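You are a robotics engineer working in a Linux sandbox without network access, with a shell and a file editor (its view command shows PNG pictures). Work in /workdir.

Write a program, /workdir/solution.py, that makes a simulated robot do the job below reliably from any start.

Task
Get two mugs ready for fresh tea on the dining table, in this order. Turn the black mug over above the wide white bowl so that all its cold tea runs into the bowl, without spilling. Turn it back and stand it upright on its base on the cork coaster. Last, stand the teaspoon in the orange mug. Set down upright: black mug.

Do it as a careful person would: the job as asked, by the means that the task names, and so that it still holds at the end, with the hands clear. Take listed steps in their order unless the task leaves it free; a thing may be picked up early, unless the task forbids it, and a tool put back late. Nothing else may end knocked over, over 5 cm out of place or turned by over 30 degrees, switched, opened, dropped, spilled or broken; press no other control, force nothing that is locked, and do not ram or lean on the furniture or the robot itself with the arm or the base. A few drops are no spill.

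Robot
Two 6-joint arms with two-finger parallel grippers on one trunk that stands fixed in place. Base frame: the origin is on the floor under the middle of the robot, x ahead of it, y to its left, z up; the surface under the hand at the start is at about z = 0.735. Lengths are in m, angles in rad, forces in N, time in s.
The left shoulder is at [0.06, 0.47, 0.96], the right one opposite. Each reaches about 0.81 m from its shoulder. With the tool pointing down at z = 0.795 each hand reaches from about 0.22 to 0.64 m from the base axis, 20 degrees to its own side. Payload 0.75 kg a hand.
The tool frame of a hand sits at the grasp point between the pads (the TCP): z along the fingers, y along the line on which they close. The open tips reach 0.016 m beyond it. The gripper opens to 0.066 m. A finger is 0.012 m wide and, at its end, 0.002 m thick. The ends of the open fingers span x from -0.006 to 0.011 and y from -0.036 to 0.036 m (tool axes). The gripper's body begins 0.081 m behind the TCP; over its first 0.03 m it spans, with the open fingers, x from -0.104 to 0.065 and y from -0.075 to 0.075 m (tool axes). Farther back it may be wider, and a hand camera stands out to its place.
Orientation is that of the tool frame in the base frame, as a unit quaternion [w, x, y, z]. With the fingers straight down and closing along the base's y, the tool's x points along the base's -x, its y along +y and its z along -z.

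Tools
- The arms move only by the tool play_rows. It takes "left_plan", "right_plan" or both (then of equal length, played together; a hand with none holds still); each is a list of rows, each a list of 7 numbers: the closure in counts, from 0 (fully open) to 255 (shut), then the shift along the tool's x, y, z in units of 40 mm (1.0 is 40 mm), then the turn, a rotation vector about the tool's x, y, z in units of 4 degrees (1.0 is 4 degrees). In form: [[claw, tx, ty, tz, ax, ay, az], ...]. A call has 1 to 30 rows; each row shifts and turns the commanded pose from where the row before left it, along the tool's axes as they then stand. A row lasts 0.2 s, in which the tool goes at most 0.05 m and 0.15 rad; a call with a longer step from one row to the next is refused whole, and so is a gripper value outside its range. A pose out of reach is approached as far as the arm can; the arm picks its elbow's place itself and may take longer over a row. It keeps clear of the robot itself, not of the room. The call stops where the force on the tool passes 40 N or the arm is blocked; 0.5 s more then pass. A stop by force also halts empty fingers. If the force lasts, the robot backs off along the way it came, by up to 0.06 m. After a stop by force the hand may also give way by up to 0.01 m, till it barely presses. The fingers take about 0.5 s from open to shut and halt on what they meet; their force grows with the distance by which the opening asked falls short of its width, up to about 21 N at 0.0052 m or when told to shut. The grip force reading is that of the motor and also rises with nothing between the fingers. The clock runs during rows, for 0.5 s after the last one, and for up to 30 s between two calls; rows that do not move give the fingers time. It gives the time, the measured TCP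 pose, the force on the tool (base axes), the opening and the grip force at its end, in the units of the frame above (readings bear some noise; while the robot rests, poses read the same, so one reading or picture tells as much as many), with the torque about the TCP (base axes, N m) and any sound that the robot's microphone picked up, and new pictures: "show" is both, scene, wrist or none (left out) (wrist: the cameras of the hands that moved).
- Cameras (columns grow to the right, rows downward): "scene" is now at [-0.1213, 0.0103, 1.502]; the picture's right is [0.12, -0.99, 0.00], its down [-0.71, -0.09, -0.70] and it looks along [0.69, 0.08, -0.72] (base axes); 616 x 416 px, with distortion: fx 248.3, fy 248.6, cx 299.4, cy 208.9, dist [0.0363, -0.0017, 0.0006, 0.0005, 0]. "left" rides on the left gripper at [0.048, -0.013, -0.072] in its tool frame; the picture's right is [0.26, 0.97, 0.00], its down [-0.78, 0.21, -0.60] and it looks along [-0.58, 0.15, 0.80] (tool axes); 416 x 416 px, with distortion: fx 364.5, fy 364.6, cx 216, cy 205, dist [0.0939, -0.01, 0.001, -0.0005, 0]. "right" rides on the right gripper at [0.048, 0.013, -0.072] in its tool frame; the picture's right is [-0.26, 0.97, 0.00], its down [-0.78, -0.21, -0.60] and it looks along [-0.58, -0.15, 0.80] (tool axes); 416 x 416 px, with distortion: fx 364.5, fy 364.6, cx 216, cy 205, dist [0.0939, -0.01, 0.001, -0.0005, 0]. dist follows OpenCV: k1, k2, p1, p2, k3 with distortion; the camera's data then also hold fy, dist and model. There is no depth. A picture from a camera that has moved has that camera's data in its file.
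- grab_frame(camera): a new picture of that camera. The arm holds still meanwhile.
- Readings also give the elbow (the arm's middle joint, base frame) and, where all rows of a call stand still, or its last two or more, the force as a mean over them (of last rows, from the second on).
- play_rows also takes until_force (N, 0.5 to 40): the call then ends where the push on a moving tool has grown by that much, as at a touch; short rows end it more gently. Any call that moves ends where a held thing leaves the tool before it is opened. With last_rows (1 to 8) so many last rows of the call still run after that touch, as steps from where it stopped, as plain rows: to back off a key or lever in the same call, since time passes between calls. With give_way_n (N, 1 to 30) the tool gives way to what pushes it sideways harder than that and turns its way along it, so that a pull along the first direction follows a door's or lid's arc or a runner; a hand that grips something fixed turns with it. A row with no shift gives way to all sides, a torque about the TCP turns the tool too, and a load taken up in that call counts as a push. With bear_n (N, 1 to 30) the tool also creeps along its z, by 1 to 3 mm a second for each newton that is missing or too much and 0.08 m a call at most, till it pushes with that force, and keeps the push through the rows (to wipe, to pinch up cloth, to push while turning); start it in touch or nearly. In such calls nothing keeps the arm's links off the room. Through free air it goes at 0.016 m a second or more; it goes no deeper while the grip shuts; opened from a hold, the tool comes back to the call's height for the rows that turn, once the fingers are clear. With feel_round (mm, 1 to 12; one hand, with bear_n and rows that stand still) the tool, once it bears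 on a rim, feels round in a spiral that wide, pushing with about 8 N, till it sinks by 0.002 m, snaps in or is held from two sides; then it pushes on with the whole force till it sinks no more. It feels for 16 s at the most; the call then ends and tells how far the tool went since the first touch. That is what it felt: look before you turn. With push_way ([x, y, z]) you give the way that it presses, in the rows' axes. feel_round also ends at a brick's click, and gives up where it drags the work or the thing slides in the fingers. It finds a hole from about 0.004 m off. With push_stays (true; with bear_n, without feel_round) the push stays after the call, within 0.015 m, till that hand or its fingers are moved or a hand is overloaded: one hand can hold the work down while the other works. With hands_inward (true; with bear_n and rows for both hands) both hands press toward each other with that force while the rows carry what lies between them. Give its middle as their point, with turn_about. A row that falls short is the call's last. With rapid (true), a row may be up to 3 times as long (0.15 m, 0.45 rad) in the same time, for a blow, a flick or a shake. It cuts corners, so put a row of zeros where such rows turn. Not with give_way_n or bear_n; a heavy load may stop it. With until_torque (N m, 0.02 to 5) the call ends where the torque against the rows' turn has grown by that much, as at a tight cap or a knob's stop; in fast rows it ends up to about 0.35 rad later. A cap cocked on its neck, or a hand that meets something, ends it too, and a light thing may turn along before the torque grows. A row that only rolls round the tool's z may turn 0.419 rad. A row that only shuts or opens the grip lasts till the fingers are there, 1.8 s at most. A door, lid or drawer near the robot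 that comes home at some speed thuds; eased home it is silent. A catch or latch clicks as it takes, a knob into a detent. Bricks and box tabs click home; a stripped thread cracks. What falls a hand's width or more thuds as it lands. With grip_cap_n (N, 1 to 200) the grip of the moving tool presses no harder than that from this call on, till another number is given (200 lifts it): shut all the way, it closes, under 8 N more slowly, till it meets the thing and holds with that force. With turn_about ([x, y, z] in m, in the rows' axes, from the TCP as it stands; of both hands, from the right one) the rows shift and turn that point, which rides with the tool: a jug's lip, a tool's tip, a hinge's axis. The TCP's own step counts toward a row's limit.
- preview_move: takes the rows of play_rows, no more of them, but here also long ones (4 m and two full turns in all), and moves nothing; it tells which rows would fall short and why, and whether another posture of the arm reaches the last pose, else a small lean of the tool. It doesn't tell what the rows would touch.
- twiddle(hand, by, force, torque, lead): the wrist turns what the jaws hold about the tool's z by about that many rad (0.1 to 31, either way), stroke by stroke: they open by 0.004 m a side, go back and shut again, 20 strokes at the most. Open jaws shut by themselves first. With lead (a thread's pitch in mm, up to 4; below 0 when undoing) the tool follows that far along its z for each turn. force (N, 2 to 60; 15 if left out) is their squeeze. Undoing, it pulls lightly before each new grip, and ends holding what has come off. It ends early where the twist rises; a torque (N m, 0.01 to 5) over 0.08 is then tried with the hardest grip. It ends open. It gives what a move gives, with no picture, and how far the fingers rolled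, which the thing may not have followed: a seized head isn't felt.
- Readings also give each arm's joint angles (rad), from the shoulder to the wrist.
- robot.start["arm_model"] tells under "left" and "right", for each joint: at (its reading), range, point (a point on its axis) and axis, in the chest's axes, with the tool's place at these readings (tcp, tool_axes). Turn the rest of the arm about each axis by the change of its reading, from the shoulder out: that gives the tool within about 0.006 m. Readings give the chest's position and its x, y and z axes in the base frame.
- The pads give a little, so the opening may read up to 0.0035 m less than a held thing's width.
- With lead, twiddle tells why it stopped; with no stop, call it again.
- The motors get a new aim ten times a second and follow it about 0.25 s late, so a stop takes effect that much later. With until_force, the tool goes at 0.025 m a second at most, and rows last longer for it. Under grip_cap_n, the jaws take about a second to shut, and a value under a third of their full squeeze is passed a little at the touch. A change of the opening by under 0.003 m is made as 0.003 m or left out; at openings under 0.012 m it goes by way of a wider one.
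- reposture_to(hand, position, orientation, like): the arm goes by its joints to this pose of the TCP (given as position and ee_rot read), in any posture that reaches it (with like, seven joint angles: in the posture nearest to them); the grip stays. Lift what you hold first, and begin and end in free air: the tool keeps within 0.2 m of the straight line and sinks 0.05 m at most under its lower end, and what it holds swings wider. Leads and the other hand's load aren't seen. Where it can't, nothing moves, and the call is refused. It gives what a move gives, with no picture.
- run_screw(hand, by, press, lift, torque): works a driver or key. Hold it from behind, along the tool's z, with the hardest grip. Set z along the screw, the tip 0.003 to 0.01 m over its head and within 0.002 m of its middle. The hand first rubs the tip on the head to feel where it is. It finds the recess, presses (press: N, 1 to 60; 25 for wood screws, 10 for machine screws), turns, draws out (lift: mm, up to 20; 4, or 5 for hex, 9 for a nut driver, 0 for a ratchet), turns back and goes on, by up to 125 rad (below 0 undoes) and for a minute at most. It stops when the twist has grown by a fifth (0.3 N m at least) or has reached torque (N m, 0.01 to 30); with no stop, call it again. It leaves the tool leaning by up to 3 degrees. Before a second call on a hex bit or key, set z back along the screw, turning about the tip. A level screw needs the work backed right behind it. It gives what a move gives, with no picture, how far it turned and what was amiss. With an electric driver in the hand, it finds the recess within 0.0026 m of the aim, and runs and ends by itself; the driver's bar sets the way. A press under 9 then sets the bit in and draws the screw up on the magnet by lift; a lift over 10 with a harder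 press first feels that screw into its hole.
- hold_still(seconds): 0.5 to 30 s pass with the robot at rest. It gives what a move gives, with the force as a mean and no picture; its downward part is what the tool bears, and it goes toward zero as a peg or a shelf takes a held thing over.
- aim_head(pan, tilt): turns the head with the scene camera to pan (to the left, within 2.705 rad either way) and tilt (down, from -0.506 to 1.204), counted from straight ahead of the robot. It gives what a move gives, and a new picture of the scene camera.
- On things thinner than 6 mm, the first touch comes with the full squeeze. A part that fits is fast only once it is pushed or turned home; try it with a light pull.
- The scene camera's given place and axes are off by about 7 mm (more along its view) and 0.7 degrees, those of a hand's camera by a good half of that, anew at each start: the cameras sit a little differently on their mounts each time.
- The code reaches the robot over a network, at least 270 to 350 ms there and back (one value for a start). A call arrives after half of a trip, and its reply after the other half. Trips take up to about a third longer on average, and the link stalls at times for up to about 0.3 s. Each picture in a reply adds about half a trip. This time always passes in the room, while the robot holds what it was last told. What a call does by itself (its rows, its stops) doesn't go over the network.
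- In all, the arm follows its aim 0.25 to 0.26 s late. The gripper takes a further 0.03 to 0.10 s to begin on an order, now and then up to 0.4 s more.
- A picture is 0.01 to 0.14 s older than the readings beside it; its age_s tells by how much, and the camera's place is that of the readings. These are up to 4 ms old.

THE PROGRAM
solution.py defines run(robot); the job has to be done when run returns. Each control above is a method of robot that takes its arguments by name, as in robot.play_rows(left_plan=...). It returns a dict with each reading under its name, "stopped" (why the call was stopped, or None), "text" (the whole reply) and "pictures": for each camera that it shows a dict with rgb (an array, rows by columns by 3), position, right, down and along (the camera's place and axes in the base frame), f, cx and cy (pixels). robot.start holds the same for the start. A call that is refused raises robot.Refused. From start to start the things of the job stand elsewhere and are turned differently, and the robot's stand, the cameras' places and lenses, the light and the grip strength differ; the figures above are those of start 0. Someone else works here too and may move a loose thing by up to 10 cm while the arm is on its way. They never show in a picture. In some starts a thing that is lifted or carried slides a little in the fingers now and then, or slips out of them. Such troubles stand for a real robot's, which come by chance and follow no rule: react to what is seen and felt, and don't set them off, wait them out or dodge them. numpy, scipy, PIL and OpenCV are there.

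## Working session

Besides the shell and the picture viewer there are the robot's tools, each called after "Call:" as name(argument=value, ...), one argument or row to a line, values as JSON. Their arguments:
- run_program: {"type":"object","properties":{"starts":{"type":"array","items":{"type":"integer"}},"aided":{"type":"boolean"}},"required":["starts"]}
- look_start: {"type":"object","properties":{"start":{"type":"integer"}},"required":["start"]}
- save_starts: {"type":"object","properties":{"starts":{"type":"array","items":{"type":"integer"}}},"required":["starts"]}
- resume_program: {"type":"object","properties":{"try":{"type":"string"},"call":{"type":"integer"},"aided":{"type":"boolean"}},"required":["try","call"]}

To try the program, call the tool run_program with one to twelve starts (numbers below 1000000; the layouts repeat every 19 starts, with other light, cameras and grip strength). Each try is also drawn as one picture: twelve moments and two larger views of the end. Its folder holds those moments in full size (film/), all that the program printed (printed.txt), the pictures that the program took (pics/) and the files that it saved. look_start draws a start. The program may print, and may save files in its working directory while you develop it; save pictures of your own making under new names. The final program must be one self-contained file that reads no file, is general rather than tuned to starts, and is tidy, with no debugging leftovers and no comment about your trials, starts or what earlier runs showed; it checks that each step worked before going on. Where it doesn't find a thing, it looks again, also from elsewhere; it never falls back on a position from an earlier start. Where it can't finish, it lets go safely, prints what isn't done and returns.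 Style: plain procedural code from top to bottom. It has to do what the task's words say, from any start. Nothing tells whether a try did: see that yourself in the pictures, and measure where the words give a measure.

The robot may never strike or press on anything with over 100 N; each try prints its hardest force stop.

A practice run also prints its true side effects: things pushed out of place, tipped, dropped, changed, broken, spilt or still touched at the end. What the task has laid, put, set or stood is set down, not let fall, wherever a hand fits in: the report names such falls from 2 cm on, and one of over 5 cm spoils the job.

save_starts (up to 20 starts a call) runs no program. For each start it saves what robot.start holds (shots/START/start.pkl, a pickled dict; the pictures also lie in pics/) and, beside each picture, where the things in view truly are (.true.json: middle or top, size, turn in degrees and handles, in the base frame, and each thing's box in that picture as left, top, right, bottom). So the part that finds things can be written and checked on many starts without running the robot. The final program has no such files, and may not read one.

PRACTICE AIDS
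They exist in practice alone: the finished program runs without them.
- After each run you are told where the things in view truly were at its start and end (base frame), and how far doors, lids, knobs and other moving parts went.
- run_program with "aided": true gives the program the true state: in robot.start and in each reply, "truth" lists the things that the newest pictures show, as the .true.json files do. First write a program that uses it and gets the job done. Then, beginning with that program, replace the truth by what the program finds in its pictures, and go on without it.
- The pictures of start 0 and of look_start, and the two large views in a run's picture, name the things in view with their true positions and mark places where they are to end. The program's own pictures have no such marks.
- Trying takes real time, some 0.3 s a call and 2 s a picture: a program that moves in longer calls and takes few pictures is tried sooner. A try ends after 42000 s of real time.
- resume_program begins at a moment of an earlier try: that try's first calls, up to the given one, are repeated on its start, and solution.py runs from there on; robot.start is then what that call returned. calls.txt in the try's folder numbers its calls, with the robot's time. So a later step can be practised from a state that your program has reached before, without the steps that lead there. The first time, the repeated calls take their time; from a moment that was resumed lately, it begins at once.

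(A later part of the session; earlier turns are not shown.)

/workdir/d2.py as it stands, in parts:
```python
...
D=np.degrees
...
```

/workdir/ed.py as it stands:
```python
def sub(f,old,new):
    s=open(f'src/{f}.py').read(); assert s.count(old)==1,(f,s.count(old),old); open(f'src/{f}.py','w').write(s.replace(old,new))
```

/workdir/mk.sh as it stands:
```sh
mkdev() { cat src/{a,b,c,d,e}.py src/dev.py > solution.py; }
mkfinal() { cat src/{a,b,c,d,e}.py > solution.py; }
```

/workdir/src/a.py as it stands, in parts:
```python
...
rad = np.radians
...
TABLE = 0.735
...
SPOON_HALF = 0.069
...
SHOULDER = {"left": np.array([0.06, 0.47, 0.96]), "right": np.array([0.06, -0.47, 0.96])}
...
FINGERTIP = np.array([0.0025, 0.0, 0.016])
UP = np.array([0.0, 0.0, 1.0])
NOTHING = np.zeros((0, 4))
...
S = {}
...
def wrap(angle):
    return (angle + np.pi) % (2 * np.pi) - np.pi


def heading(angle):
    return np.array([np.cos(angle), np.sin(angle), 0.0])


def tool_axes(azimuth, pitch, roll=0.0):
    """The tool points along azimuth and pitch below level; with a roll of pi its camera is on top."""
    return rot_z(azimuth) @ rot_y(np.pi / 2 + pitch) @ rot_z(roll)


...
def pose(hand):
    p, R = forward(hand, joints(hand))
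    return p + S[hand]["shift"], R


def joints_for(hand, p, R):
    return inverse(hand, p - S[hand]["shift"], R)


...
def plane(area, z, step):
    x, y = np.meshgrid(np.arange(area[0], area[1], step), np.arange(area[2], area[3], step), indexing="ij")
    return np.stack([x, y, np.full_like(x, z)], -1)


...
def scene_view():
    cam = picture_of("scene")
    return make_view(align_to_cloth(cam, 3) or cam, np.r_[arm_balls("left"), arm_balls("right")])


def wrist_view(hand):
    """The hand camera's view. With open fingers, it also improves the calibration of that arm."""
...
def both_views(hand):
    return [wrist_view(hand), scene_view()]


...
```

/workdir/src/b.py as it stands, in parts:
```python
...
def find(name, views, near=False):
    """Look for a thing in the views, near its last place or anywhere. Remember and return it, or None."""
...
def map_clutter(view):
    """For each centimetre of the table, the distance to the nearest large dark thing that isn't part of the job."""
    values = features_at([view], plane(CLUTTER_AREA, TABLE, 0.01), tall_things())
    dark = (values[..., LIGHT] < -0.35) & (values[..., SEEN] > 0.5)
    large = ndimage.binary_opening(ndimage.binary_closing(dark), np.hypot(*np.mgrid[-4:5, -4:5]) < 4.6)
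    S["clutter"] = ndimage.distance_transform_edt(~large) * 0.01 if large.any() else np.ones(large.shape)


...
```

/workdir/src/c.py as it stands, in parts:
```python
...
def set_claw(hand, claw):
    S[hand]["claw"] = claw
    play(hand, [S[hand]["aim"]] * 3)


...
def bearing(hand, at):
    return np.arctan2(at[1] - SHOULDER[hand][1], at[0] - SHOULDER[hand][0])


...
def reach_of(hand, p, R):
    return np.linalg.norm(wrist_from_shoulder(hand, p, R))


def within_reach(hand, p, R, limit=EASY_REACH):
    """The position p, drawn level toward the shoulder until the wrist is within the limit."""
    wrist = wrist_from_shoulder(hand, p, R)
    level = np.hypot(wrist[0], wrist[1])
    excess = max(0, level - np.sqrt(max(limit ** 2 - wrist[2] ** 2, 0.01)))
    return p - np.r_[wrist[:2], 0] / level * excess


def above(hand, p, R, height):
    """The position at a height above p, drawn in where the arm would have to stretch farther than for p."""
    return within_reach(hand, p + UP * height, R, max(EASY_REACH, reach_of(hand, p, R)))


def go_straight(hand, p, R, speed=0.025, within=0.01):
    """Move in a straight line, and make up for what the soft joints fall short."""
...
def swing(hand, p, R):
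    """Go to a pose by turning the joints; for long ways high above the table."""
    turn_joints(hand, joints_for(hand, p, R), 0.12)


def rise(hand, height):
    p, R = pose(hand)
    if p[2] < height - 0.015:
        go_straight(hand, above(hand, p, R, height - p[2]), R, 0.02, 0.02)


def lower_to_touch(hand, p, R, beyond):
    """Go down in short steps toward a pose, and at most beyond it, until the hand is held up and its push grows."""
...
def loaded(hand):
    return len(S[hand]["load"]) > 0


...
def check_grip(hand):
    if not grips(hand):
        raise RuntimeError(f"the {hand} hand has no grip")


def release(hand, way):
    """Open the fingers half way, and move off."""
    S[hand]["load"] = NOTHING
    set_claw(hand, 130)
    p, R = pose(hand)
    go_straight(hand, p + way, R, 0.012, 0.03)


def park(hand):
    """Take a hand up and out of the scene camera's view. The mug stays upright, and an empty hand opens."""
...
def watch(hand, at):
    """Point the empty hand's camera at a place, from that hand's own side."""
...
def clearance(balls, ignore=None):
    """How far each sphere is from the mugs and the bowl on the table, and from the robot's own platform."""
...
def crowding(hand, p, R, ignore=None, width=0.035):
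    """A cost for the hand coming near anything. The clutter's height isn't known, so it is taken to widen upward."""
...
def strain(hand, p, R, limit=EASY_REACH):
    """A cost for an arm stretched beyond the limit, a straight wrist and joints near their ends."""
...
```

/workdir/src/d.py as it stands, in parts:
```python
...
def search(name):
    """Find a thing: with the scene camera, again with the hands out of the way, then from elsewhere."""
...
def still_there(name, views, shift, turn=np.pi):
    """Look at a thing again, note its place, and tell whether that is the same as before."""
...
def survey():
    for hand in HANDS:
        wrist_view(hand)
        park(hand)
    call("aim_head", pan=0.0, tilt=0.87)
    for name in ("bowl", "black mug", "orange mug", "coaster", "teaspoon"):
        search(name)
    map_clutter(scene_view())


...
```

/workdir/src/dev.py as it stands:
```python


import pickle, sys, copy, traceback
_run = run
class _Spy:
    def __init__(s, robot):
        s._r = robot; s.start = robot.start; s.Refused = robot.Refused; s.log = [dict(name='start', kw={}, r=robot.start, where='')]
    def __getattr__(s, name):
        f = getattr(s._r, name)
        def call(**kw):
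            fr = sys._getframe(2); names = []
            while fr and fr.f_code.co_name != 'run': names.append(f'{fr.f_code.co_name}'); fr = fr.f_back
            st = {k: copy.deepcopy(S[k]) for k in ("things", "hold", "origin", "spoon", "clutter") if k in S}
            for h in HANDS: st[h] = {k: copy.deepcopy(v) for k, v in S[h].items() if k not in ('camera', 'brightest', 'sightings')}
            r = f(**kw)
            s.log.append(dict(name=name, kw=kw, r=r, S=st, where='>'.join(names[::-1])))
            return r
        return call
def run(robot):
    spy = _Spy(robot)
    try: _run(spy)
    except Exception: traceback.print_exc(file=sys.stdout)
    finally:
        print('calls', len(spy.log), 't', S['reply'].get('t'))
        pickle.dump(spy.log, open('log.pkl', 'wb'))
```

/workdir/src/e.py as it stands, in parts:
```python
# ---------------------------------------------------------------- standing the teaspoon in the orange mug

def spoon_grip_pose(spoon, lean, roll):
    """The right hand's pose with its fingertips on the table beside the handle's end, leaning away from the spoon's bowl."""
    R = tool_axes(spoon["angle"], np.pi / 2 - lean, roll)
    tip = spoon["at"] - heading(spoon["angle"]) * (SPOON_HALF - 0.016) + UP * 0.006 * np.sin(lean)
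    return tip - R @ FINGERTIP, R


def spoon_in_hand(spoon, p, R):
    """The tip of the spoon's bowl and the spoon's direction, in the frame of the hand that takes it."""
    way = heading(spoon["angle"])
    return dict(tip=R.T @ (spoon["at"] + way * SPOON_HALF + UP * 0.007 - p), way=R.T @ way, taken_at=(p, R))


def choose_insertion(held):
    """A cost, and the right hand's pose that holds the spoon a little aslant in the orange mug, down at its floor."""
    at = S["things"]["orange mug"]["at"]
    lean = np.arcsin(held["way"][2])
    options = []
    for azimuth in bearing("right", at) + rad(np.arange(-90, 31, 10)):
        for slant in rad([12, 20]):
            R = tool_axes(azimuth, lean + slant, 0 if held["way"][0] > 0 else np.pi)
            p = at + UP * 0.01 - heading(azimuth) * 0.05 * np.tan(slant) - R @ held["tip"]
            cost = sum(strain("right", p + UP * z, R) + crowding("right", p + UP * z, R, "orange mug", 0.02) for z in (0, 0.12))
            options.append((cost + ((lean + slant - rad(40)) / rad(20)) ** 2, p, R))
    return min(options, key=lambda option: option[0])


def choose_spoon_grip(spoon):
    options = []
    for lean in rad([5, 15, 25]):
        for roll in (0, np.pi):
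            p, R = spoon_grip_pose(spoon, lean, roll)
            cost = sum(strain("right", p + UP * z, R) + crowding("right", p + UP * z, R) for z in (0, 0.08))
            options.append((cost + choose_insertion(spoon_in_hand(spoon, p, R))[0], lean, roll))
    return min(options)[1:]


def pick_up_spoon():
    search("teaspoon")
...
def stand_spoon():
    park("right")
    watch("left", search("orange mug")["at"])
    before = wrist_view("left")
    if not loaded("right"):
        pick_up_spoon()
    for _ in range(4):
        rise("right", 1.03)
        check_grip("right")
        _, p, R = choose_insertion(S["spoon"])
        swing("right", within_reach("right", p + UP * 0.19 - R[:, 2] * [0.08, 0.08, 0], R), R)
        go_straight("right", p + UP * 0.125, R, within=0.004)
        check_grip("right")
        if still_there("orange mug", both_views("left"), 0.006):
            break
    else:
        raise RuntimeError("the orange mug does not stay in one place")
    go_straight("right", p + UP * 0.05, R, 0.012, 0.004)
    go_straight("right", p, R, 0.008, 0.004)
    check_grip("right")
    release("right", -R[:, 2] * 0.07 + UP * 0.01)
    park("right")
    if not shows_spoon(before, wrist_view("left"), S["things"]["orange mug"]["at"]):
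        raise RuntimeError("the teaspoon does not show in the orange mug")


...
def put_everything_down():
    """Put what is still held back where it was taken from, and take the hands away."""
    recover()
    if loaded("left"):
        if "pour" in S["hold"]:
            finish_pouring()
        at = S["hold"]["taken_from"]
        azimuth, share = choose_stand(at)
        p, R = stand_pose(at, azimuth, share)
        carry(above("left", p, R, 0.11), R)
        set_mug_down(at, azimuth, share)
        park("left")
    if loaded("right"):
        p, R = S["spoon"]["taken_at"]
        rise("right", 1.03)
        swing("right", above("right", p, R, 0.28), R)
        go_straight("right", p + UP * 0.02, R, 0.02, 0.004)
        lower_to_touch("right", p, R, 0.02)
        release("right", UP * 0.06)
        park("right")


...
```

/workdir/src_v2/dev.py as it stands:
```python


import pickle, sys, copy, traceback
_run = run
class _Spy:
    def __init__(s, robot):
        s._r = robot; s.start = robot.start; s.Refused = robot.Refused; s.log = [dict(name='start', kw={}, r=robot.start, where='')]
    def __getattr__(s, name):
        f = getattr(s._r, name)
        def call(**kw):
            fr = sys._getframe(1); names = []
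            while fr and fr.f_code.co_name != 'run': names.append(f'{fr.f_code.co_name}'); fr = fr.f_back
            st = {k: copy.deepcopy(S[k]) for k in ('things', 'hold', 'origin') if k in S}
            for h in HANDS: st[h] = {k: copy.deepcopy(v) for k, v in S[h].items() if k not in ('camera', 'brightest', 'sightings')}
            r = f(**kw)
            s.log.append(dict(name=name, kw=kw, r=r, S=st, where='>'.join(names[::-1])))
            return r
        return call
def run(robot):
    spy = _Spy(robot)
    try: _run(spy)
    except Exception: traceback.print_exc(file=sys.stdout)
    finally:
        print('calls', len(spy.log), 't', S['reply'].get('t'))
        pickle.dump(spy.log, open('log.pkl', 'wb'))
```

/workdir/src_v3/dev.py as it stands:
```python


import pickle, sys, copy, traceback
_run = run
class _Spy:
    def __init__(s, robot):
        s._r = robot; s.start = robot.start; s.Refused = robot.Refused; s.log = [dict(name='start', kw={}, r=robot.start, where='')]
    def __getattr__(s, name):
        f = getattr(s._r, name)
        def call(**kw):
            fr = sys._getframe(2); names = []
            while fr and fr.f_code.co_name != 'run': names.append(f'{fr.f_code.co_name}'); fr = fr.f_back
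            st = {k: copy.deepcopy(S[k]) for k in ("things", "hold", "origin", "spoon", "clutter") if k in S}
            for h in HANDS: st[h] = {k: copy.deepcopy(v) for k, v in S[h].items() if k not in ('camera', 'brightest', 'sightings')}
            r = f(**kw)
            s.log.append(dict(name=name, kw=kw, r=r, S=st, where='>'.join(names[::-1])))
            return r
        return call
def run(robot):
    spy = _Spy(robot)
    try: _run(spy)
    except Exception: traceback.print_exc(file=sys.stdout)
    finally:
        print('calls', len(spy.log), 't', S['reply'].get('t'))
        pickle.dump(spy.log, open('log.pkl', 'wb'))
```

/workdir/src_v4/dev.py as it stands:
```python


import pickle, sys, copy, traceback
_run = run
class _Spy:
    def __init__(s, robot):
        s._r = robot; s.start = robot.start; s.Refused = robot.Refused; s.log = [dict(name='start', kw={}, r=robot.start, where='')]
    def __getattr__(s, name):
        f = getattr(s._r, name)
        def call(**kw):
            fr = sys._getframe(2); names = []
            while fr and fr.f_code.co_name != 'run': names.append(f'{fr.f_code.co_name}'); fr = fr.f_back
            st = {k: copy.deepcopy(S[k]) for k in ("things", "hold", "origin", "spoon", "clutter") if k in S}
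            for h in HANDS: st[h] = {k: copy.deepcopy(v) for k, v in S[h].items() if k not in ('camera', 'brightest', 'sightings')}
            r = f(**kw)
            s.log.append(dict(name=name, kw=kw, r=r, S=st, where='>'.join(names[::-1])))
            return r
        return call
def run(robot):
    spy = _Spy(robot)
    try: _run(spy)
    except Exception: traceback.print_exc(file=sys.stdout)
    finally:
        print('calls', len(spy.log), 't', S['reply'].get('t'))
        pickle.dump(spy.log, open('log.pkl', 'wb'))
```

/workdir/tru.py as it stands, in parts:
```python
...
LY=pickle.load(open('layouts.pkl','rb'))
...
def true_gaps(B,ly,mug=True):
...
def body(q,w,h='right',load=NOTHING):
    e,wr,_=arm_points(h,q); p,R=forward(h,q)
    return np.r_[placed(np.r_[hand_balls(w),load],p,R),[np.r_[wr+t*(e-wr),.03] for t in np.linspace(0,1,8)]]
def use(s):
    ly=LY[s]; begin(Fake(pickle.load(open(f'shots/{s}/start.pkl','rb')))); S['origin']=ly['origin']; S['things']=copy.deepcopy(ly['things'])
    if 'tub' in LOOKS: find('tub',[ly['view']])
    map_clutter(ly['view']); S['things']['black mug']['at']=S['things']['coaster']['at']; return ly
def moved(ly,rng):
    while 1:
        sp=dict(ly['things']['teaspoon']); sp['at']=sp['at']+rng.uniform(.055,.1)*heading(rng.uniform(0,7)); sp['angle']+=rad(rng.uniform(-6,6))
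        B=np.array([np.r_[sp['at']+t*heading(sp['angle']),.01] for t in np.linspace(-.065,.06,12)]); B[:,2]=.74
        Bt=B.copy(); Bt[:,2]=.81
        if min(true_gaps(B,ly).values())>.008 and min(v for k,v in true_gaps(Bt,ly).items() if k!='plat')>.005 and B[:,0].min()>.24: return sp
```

View /workdir/v/m.png

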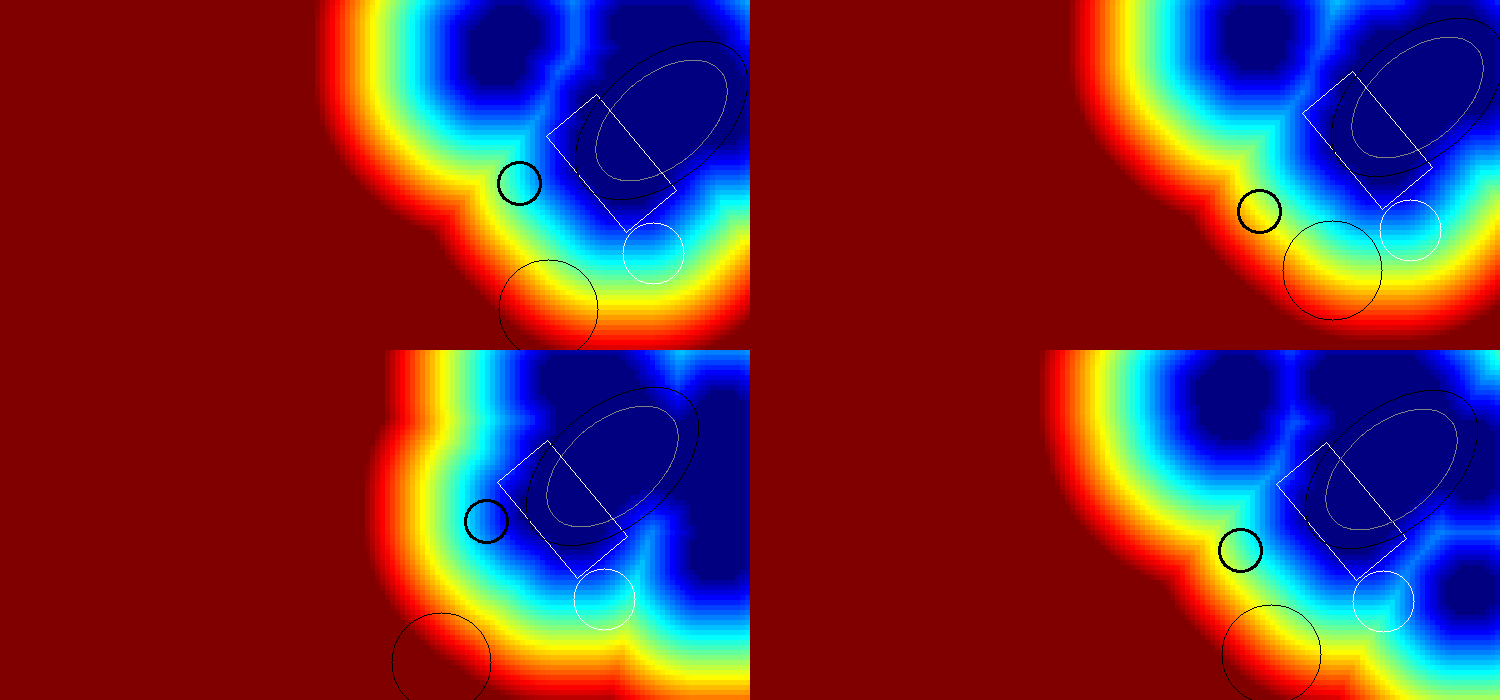

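```bash
cd /workdir; cat > p4.py <<'EOF'
from ed import sub
s=open('src/e.py').read()
b=s.index("    for _ in range(4):\n        rise(\"right\", 1.03)")
s='''# ---------------------------------------------------------------- standing the teaspoon in the orange mug

HANDLE_END = 0.016 - SPOON_HALF


def spoon_grip_pose(spoon, along, lean, roll):
    """The right hand's pose with its fingertips on the table beside the spoon, leaning away from the spoon's bowl."""
    R = tool_axes(spoon["angle"], np.pi / 2 - lean, roll)
    tip = spoon["at"] + heading(spoon["angle"]) * along + UP * 0.006 * abs(np.sin(lean))
    return tip - R @ FINGERTIP, R


def spoon_in_hand(spoon, p, R):
    """The tip of the spoon's bowl and the spoon's direction, in the frame of the hand that takes it."""
    way = heading(spoon["angle"])
    return dict(tip=R.T @ (spoon["at"] + way * SPOON_HALF + UP * 0.007 - p), way=R.T @ way)


def fit_for_mug(along, lean, roll):
    """Only a hand that holds the handle's end and leans back can reach the spoon down to the mug's floor."""
    return along == HANDLE_END and lean > 0


def choose_insertion(held):
    """A cost, and the right hand's pose that holds the spoon a little aslant in the orange mug, down at its floor."""
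    at = S["things"]["orange mug"]["at"]
    lean = np.arcsin(held["way"][2])
    options = []
    for azimuth in bearing("right", at) + rad(np.arange(-90, 31, 10)):
        for slant in rad([12, 20]):
            R = tool_axes(azimuth, lean + slant, 0 if held["way"][0] > 0 else np.pi)
            p = at + UP * 0.01 - heading(azimuth) * 0.05 * np.tan(slant) - R @ held["tip"]
            cost = sum(strain("right", p + UP * z, R) + crowding("right", p + UP * z, R, "orange mug", 0.02) for z in (0, 0.12))
            options.append((cost + ((lean + slant - rad(40)) / rad(20)) ** 2, p, R))
    return min(options, key=lambda option: option[0])


def descent_cost(spoon, grip):
    """A cost for the open right hand coming down to a grip on the spoon."""
    p, R = spoon_grip_pose(spoon, *grip)
    stages = [(p, 0.04), (p + UP * 0.04, 0.066), (p + UP * 0.14, 0.066), (above("right", p, R, 0.28), 0.066)]
    return max(strain("right", p2, R) for p2, _ in stages) + sum(crowding("right", p2, R, width=width) for p2, width in stages)


def choose_spoon_grip(spoon):
    """The best grip. One that is not fit for the mug costs a detour, as the spoon must then be laid down again."""
    grips = [(along, lean, roll) for along in (HANDLE_END, -0.03, -0.01, 0.012)
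             for lean in rad([-35, -20, -5, 5, 15, 25, 35]) for roll in (0, np.pi)]
    onward = {grip: choose_insertion(spoon_in_hand(spoon, *spoon_grip_pose(spoon, *grip)))[0] for grip in grips if fit_for_mug(*grip)}
    detour = min(onward.values()) + 5
    return min(grips, key=lambda grip: descent_cost(spoon, grip) + (grip[1] / rad(30)) ** 4 + onward.get(grip, detour))


def choose_free_place():
    """A place where the held spoon can be laid down and then taken by the end of its handle."""
    grip, taken_from = S["spoon"]["grip"], S["spoon"]["taken_from"]
    options = []
    for at in plane((0.32, 0.45, -0.42, -0.1), TABLE, 0.04).reshape(-1, 3):
        for turn in rad([0, -45, 45, -90, 90, -135, 135, 180]):
            place = dict(at=at, angle=taken_from["angle"] + turn)
            outline = np.array([np.r_[at + heading(place["angle"]) * along, 0.015] for along in (-0.06, 0, 0.06)])
            if clearance(outline).min() > 0.02:
                cost = descent_cost(place, grip) + min(descent_cost(place, (HANDLE_END, rad(20), roll)) for roll in (0, np.pi))
                options.append((cost + 0.3 * abs(turn) + 3 * np.linalg.norm(at - taken_from["at"]), place))
    return min(options, key=lambda option: option[0], default=(0, taken_from))[1]


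def pick_up_spoon():
    search("teaspoon")
    for _ in range(5):
        spoon = S["things"]["teaspoon"]
        grip = choose_spoon_grip(spoon)
        p, R = spoon_grip_pose(spoon, *grip)
        rise("right", 1.02)
        swing("right", above("right", p, R, 0.28), R)
        wrist_view("right")
        go_straight("right", p + UP * 0.14, R)
        if still_there("teaspoon", both_views("right"), 0.012, rad(15)):
            p, R = spoon_grip_pose(S["things"]["teaspoon"], *grip)
            go_straight("right", p + UP * 0.04, R, within=0.004)
            if still_there("teaspoon", both_views("right"), 0.008, rad(10)):
                break
    else:
        raise RuntimeError("the teaspoon does not stay in one place")
    spoon = S["things"]["teaspoon"]
    p, R = spoon_grip_pose(spoon, *grip)
    S["right"]["claw"] = 110
    go_straight("right", p + UP * 0.008, R, 0.01, 0.003)
    lower_to_touch("right", p, R, 0.02)
    set_claw("right", 255)
    check_grip("right")
    held = S["spoon"] = dict(spoon_in_hand(spoon, *pose("right")), grip=grip, taken_from=spoon)
    S["right"]["load"] = np.array([np.r_[held["tip"] - held["way"] * back, 0.015] for back in np.linspace(0.015, 0.115, 5)])
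    go_straight("right", p + UP * 0.05, R, 0.01)
    check_grip("right")


def lay_spoon_down(place):
    p, R = spoon_grip_pose(place, *S["spoon"]["grip"])
    rise("right", 1.03)
    swing("right", above("right", p, R, 0.28), R)
    go_straight("right", p + UP * 0.04, R)
    go_straight("right", p + UP * 0.01, R, 0.01, 0.004)
    check_grip("right")
    lower_to_touch("right", p, R, 0.02)
    S["things"]["teaspoon"] = place
    release("right", UP * 0.06)
    park("right")


def stand_spoon():
    park("right")
    watch("left", search("orange mug")["at"])
    before = wrist_view("left")
    for _ in range(3):
        if not loaded("right"):
            pick_up_spoon()
        if fit_for_mug(*S["spoon"]["grip"]):
            break
        lay_spoon_down(choose_free_place())
    else:
        raise RuntimeError("there is no room to take the teaspoon by its handle")
'''+s[b:]
open('src/e.py','w').write(s)
sub('e','''        p, R = S["spoon"]["taken_at"]
        rise("right", 1.03)
        swing("right", above("right", p, R, 0.28), R)
        go_straight("right", p + UP * 0.02, R, 0.02, 0.004)
        lower_to_touch("right", p, R, 0.02)
        release("right", UP * 0.06)
        park("right")
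''','''        lay_spoon_down(S["spoon"]["taken_from"])
''')
sub('d','''    map_clutter(scene_view())
''','''    view = scene_view()
    find("tub", [view])
    map_clutter(view)
''')
EOF
python p4.py; cat > t61.py <<'EOF'
exec(open('tru.py').read())
from multiprocessing import Pool
def Q(p,R): return joints_for('right',p,R)
def line(a,b,R,w,load=NOTHING): return [body(Q(a+(b-a)*t,R),w,load=load) for t in np.linspace(0,1,6)]
def sw(qa,qb,w,load=NOTHING): return [body(q,w,load=load) for q in np.linspace(qa,qb,25)]
def worst(B,ly,mug=True): return min((g,k) for b in B for k,g in true_gaps(b,ly,mug).items())
PARK=Q0=None
def trial(ly,sp):
    g=choose_spoon_grip(sp); p,R=spoon_grip_pose(sp,*g); top=above('right',p,R,.28); out={}
    qp=Q(SHOULDER['right']+[.21,0,.19],tool_axes(0,np.pi/2))
    out['down']=worst(line(top,p+UP*.14,R,.066)+line(p+UP*.14,p+UP*.04,R,.066)+line(p+UP*.04,p,R,.04),ly)
    out['to']=worst(sw(qp,Q(top,R),.066),ly)
    held=S['spoon']=dict(spoon_in_hand(sp,p,R),grip=g,taken_from=sp); load=np.array([np.r_[held["tip"]-held["way"]*b,.006] for b in np.linspace(.006,.13,7)])
    up=above('right',p+UP*.05,R,1.03-p[2]-.05); out['up']=worst(line(p+UP*.05,up,R,.014,load),ly)
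    if fit_for_mug(*g):
        c,p2,R2=choose_insertion(held); pre=within_reach("right",p2+UP*.19-R2[:,2]*[.08,.08,0],R2)
        out['swing']=worst(sw(Q(up,R),Q(pre,R2),.014,load)+line(pre,p2+UP*.125,R2,.014,load),ly,False); out['in']=worst(line(p2+UP*.125,p2,R2,.014),ly,False); nxt=None
    else:
        t0=time.time(); nxt=choose_free_place(); p2,R2=spoon_grip_pose(nxt,*g); t2=above('right',p2,R2,.28)
        out['swing']=worst(sw(Q(up,R),Q(t2,R2),.014,load),ly); out['lay']=worst(line(t2,p2,R2,.014,load),ly); out['again']=(1 if fit_for_mug(*choose_spoon_grip(nxt)) else -1,'%.1fs'%(time.time()-t0))
    return g,out,max(reach_of('right',p+UP*z,R) for z in (0,.14)),descent_cost(sp,g)
def job(s):
    S.clear(); ly=use(s); rng=np.random.default_rng(s); res=[]
    for k in range(int(sys.argv[1])):
        sp=ly['things']['teaspoon'] if k==0 else moved(ly,rng); res.append((s,k,sp)+trial(ly,sp))
    return res
if __name__=='__main__':
    R_=sum(Pool(2).map(job,range(19)),[]); pickle.dump(R_,open('sg.pkl','wb'))
    print('unmoved',[(r[0],round(D(r[3][1])),int(r[3][2]>1),fit_for_mug(*r[3])) for r in R_ if r[1]==0])
    M=[r for r in R_ if r[1]]; print(len(M),'transfers',sum(not fit_for_mug(*r[3]) for r in M),'lean35',sum(fit_for_mug(*r[3]) and r[3][1]>.5 for r in M))
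    for lim in (0,.008,.015): print('gap<',lim,sum(min(v[0] for v in r[4].values())<lim for r in M))
    for r in R_:
        if min(v[0] for v in r[4].values())<.008 or r[5]>.57: print(r[0],r[1],(r[2]['at'][:2]-LY[r[0]]['tub'])*1e3,'%.0f'%D(wrap(r[2]['angle'])),'g %.0f %.0f %.0f'%(r[3][0]*1e3,D(r[3][1]),D(r[3][2])),'reach %.2f c %.1f'%r[5:],*['%s:%s %.0f'%(k,v[1],v[0]*1e3) for k,v in r[4].items() if v[0]<.012])
EOF
time OMP_NUM_THREADS=1 python t61.py 21
```

```text
unmoved [(0, 5, 0, np.True_), (1, 5, 1, np.True_), (2, 5, 0, np.True_), (3, 5, 0, np.True_), (4, 15, 0, np.True_), (5, 15, 0, np.True_), (6, 5, 0, np.True_), (7, 5, 0, np.True_), (8, 15, 0, np.True_), (9, -20, 0, False), (10, 15, 0, np.True_), (11, 5, 0, np.True_), (12, 15, 0, np.True_), (13, 5, 0, np.True_), (14, 5, 0, np.True_), (15, 5, 1, np.True_), (16, 15, 0, np.True_), (17, 5, 0, np.True_), (18, 15, 0, np.True_)]
380 transfers 139 lean35 12
gap< 0 1
gap< 0.008 8
gap< 0.015 36
0 2 [  8. 187.] 84 g -10 -5 180 reach 0.40 c 17.1 down:tub 8
0 4 [ 43. 165.] 73 g 12 15 0 reach 0.40 c 37.9 down:pans 7 up:pans 7
0 15 [ 14. 192.] 82 g -53 -20 180 reach 0.41 c 18.4 down:tub 7
4 3 [-78. 423.] -66 g -53 -20 0 reach 0.56 c 19.5 down:bowl -0
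6 16 [-14. 101.] 55 g -10 -35 180 reach 0.50 c 33.8 down:tub 6 up:tub 7
9 8 [ 92. 243.] 65 g -53 15 0 reach 0.47 c 36.4 down:pans 2 up:pans 2
11 18 [ 29. 264.] 85 g -53 35 0 reach 0.43 c 54.0 down:lid 5 up:lid 7
16 14 [-37. 351.] -95 g -53 5 180 reach 0.53 c 9.8 down:bowl 5
real	0m53.523s
user	1m37.787s
sys	0m1.845s
```

```bash
cd /workdir; cat > p5.py <<'EOF'
from ed import sub
sub('e','''    return max(strain("right", p2, R) for p2, _ in stages) + sum(crowding("right", p2, R, width=width) for p2, width in stages)
''','''    return max(strain("right", p2, R) for p2, _ in stages) + max(crowding("right", p2, R, width=width) for p2, width in stages)
''')
sub('e','min(onward.values()) + 5','min(onward.values()) + 3')
sub('c','''    clutter = ndimage.map_coordinates(S["clutter"], cells, order=1, mode="nearest") - balls[:, 3] - 0.3 * (balls[:, 2] - TABLE)
''','''    overhang = 0.28 * np.minimum(balls[:, 2] - TABLE, 0.25)
    clutter = ndimage.map_coordinates(S["clutter"], cells, order=1, mode="nearest") - balls[:, 3] - overhang
''')
EOF
python p5.py; cat >> t61.py <<'EOF'
    import collections
    print(collections.Counter(r[0] for r in M if not fit_for_mug(*r[3])))
    # what the best direct grip would have given where a transfer was chosen
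    G=[]
    for r in M:
        if not fit_for_mug(*r[3]):
            ly=use(r[0]); sp=r[2]; gs=[(HANDLE_END,rad(l),ro) for l in (5,15,25) for ro in (0,np.pi)]; g=min(gs,key=lambda g:descent_cost(sp,g)); p,R=spoon_grip_pose(sp,*g)
            w=worst(line(above('right',p,R,.28),p+UP*.14,R,.066)+line(p+UP*.14,p+UP*.04,R,.066)+line(p+UP*.04,p,R,.04),ly)
            G.append('%d:%s %.0f r%.0f s%.0f'%(r[0],w[1],w[0]*1e3,reach_of('right',p,R)*100,max(strain('right',p+UP*z,R) for z in (0,.14))))
    print(*G,sep=' | ')
EOF
time OMP_NUM_THREADS=1 python t61.py 21
```

```text
unmoved [(0, 5, 0, np.True_), (1, 5, 1, np.True_), (2, 15, 0, np.True_), (3, 5, 0, np.True_), (4, 15, 0, np.True_), (5, 15, 0, np.True_), (6, 5, 0, np.True_), (7, 5, 0, np.True_), (8, 15, 0, np.True_), (9, 5, 0, np.True_), (10, 15, 0, np.True_), (11, 15, 0, np.True_), (12, 15, 0, np.True_), (13, 5, 0, np.True_), (14, 5, 0, np.True_), (15, 5, 0, np.True_), (16, 15, 0, np.True_), (17, -5, 0, False), (18, 15, 1, np.True_)]
380 transfers 146 lean35 9
gap< 0 1
gap< 0.008 7
gap< 0.015 33
0 4 [ 43. 165.] 73 g 12 15 0 reach 0.40 c 6.8 down:pans 7 up:pans 7
4 3 [-78. 423.] -66 g -53 -20 0 reach 0.56 c 13.1 down:bowl -0
6 16 [-14. 101.] 55 g -10 -35 180 reach 0.50 c 8.3 down:tub 6 up:tub 7
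9 8 [ 92. 243.] 65 g -53 15 0 reach 0.47 c 6.7 down:pans 2 up:pans 2
11 10 [ 38. 213.] 87 g -53 15 0 reach 0.46 c 11.0 down:lid 6 up:lid 6
11 18 [ 29. 264.] 85 g -53 35 0 reach 0.43 c 19.2 down:lid 5 up:lid 7
16 14 [-37. 351.] -95 g -53 5 180 reach 0.53 c 6.2 down:bowl 5
Counter({13: 17, 14: 16, 2: 14, 0: 12, 5: 10, 4: 8, 7: 8, 12: 8, 16: 8, 9: 7, 17: 7, 6: 6, 10: 6, 3: 5, 8: 5, 1: 4, 11: 4, 18: 1})
0:tub -7 r35 s0 | 0:tub -41 r32 s0 | 0:tub -24 r36 s0 | 0:tub 10 r36 s0 | 0:plat 19 r25 s4 | 0:tub -12 r29 s0 | 0:plat 9 r25 s4 | 0:plat 4 r19 s0 | 0:lid 7 r37 s0 | 0:tub 18 r24 s3 | 0:tub -2 r35 s0 | 0:tub 3 r34 s0 | 1:plat 6 r27 s2 | 1:plat 31 r27 s3 | 1:plat 25 r25 s4 | 1:plat 1 r26 s3 | 2:mug 49 r40 s0 | 2:tub -1 r33 s0 | 2:mug 34 r43 s0 | 2:mug 38 r42 s0 | 2:mug 43 r41 s0 | 2:mug 43 r42 s0 | 2:tub 47 r41 s0 | 2:tub -11 r31 s0 | 2:mug 41 r42 s0 | 2:mug 39 r42 s0 | 2:mug 45 r41 s0 | 2:mug 52 r41 s0 | 2:mug 37 r42 s0 | 2:mug 44 r41 s0 | 3:plat 25 r26 s4 | 3:plat 41 r23 s8 | 3:plat 25 r21 s11 | 3:plat 47 r24 s7 | 3:plat 50 r23 s7 | 4:bowl 14 r59 s35 | 4:bowl -17 r56 s9 | 4:bowl -14 r57 s12 | 4:bowl 65 r55 s5 | 4:bowl 42 r55 s5 | 4:bowl -1 r55 s4 | 4:bowl 65 r56 s10 | 4:bowl -18 r57 s16 | 5:mug -1 r52 s0 | 5:mug -16 r54 s2 | 5:mug -27 r55 s4 | 5:mug -4 r54 s2 | 5:mug -20 r56 s7 | 5:mug -9 r53 s0 | 5:mug -11 r54 s2 | 5:mug -29 r55 s4 | 5:mug -10 r53 s0 | 5:mug -22 r54 s2 | 6:plat 40 r20 s2 | 6:plat 8 r17 s2 | 6:plat 5 r17 s2 | 6:tub -19 r36 s0 | 6:plat 34 r21 s10 | 6:tub -52 r38 s0 | 7:plat 11 r31 s0 | 7:plat 23 r24 s7 | 7:plat 2 r23 s8 | 7:plat 24 r22 s10 | 7:plat 59 r26 s3 | 7:plat 36 r23 s8 | 7:plat 51 r25 s5 | 7:plat 42 r24 s7 | 8:plat 13 r35 s0 | 8:plat 11 r24 s1 | 8:plat 2 r24 s1 | 8:plat 4 r34 s0 | 8:plat -7 r22 s2 | 9:tub -44 r41 s0 | 9:pans -3 r45 s0 | 9:tub -18 r41 s0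 | 9:tub -3 r35 s0 | 9:tub -3 r34 s0 | 9:lid -10 r43 s0 | 9:tub -19 r36 s0 | 10:plat -4 r27 s0 | 10:plat -6 r34 s0 | 10:plat 1 r34 s0 | 10:plat -10 r33 s0 | 10:plat 2 r25 s0 | 10:plat -5 r24 s1 | 11:mug 32 r41 s0 | 11:mug 28 r41 s0 | 11:tub -27 r35 s0 | 11:mug 29 r42 s0 | 12:bowl 9 r57 s14 | 12:bowl 10 r55 s4 | 12:bowl 17 r54 s1 | 12:bowl -2 r56 s10 | 12:bowl 8 r54 s2 | 12:bowl -1 r55 s6 | 12:bowl -8 r56 s11 | 12:bowl 9 r56 s6 | 13:mug 7 r45 s0 | 13:mug 2 r45 s0 | 13:mug -6 r46 s0 | 13:mug -9 r47 s0 | 13:mug -5 r46 s0 | 13:mug -8 r45 s0 | 13:tub -2 r34 s0 | 13:tub 1 r40 s0 | 13:mug -8 r46 s0 | 13:mug 13 r44 s0 | 13:mug -17 r44 s0 | 13:mug -11 r47 s0 | 13:tub -6 r39 s0 | 13:mug 25 r44 s0 | 13:mug -11 r43 s0 | 13:mug -11 r47 s0 | 13:mug -8 r44 s0 | 14:bowl 9 r46 s0 | 14:mug 49 r45 s0 | 14:mug 31 r47 s0 | 14:mug 37 r46 s0 | 14:bowl -6 r50 s0 | 14:mug 1 r55 s4 | 14:mug 26 r46 s0 | 14:mug -2 r55 s5 | 14:mug 13 r49 s0 | 14:bowl -16 r55 s6 | 14:bowl 12 r54 s2 | 14:mug 26 r48 s0 | 14:bowl 9 r53 s0 | 14:mug 16 r49 s0 | 14:bowl 2 r53 s0 | 14:bowl -1 r52 s0 | 16:mug 49 r47 s0 | 16:bowl 6 r55 s4 | 16:mug 29 r39 s0 | 16:mug 32 r47 s0 | 16:bowl -11 r55 s5 | 16:bowl 1 r52 s0 | 16:mug 8 r50 s0 | 16:bowl -16 r55 s5 | 17:bowl -15 r48 s0 | 17:bowl -9 r42 s0 | 17:bowl -13 r50 s0 | 17:bowl 9 r48 s0 | 17:bowl -6 r50 s0 | 17:bowl -28 r45 s0 | 17:bowl 9 r49 s0 | 18:bowl -8 r47 s0
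real	1m38.280s
user	2m15.553s
sys	0m7.285s
```

```bash
cd /workdir; . ./mk.sh; mkdev; python -c "import ast;ast.parse(open('solution.py').read())"
```

```text
(no output)
```

Call:
run_program(
  starts=[17,6,13,5],
  aided=true,
)

```text
start 17: the program ran to its end; ended at 252 s after 137 calls; force stops 0; side effects: none; picture: runs/018_start17/film.png
truly, at the start (base frame, m): coffee mug middle [0.353, 0.243, 0.781], turned -151.0 degrees; noodle bowl middle [0.409, -0.025, 0.773], turned 160.0 degrees; cork coaster middle [0.631, 0.281, 0.738], turned -126.0 degrees; teaspoon middle [0.422, -0.216, 0.74], turned -137.0 degrees; autumn mug middle [0.629, -0.241, 0.788], turned 163.0 degrees; oilcloth clip middle [0.232, -0.38, 0.723], turned 90.0 degrees; plastic box lid middle [0.625, -0.425, 0.988], turned 130.0 degrees
truly, at the end (base frame, m): coffee mug middle [0.638, 0.259, 0.787], turned -60.0 degrees; noodle bowl middle [0.409, -0.025, 0.773], turned 160.0 degrees; cork coaster middle [0.631, 0.28, 0.738], turned -126.0 degrees; teaspoon middle [0.651, -0.248, 0.797], turned 68.0 degrees; autumn mug middle [0.629, -0.241, 0.788], turned 163.0 degrees; plastic box lid middle [0.625, -0.425, 0.988], turned 130.0 degrees; plastic tub middle [0.445, -0.51, 0.805], turned 90.0 degrees; oilcloth clip middle [0.232, -0.38, 0.723], turned 90.0 degrees
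The job is done.
calls 138 t 251.9

start 6: the program ran to its end; ended at 206 s after 109 calls; force stops 0; side effects: none; picture: runs/018_start6/film.png
truly, at the start (base frame, m): coffee mug middle [0.415, 0.151, 0.781], turned 43.0 degrees; noodle bowl middle [0.448, -0.071, 0.773], turned -88.0 degrees; cork coaster middle [0.565, 0.315, 0.738], turned -67.0 degrees; teaspoon middle [0.414, -0.41, 0.74], turned -40.0 degrees; autumn mug middle [0.515, -0.256, 0.788], turned 173.0 degrees
truly, at the end (base frame, m): coffee mug middle [0.556, 0.324, 0.787], turned 121.0 degrees; noodle bowl middle [0.448, -0.071, 0.773], turned -88.0 degrees; cork coaster middle [0.567, 0.313, 0.738], turned -68.0 degrees; teaspoon middle [0.545, -0.269, 0.802], turned 45.0 degrees; autumn mug middle [0.515, -0.256, 0.788], turned 173.0 degrees; oilcloth clip middle [0.282, -0.43, 0.723], turned 90.0 degrees; plastic tub middle [0.495, -0.56, 0.805], turned 90.0 degrees; plastic box lid middle [0.675, -0.475, 0.988], turned 130.0 degrees
The job is done.
calls 110 t 206.3

start 13: the program ran to its end; ended at 195 s after 101 calls; force stops 0; side effects: none; picture: runs/018_start13/film.png
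truly, at the start (base frame, m): coffee mug middle [0.331, 0.179, 0.781], turned -34.0 degrees; noodle bowl middle [0.472, -0.022, 0.773], turned 15.0 degrees; cork coaster middle [0.625, 0.295, 0.738], turned -86.0 degrees; teaspoon middle [0.338, -0.287, 0.74], turned 67.0 degrees; autumn mug middle [0.566, -0.228, 0.788], turned -12.0 degrees; oilcloth clip middle [0.232, -0.38, 0.723], turned 90.0 degrees; plastic box lid middle [0.625, -0.425, 0.988], turned 130.0 degrees
truly, at the end (base frame, m): coffee mug middle [0.609, 0.305, 0.787], turned 121.0 degrees; noodle bowl middle [0.472, -0.022, 0.773], turned 15.0 degrees; cork coaster middle [0.625, 0.294, 0.738], turned -86.0 degrees; teaspoon middle [0.562, -0.232, 0.802], turned 65.0 degrees; autumn mug middle [0.566, -0.228, 0.788], turned -12.0 degrees; plastic box lid middle [0.625, -0.425, 0.988], turned 130.0 degrees; plastic tub middle [0.445, -0.51, 0.805], turned 90.0 degrees; oilcloth clip middle [0.232, -0.38, 0.723], turned 90.0 degrees
The job is done.
calls 102 t 195.2

start 5: the program ran to its end; ended at 216 s after 107 calls; force stops 0; side effects: none; picture: runs/018_start5/film.png
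truly, at the start (base frame, m): coffee mug middle [0.349, 0.066, 0.781], turned 157.0 degrees; noodle bowl middle [0.593, 0.056, 0.773], turned 176.0 degrees; cork coaster middle [0.485, 0.294, 0.738], turned -132.0 degrees; teaspoon middle [0.444, -0.297, 0.74], turned 163.0 degrees; autumn mug middle [0.625, -0.234, 0.788], turned -170.0 degrees
truly, at the end (base frame, m): coffee mug middle [0.465, 0.284, 0.787], turned -164.0 degrees; noodle bowl middle [0.593, 0.056, 0.773], turned 176.0 degrees; cork coaster middle [0.488, 0.293, 0.738], turned -132.0 degrees; teaspoon middle [0.661, -0.233, 0.803], turned 84.0 degrees; autumn mug middle [0.625, -0.234, 0.788], turned -170.0 degrees; plastic tub middle [0.495, -0.51, 0.805], turned 90.0 degrees; oilcloth clip middle [0.282, -0.38, 0.723], turned 90.0 degrees; plastic box lid middle [0.675, -0.425, 0.988], turned 130.0 degrees
The job is done.
calls 108 t 215.3
```

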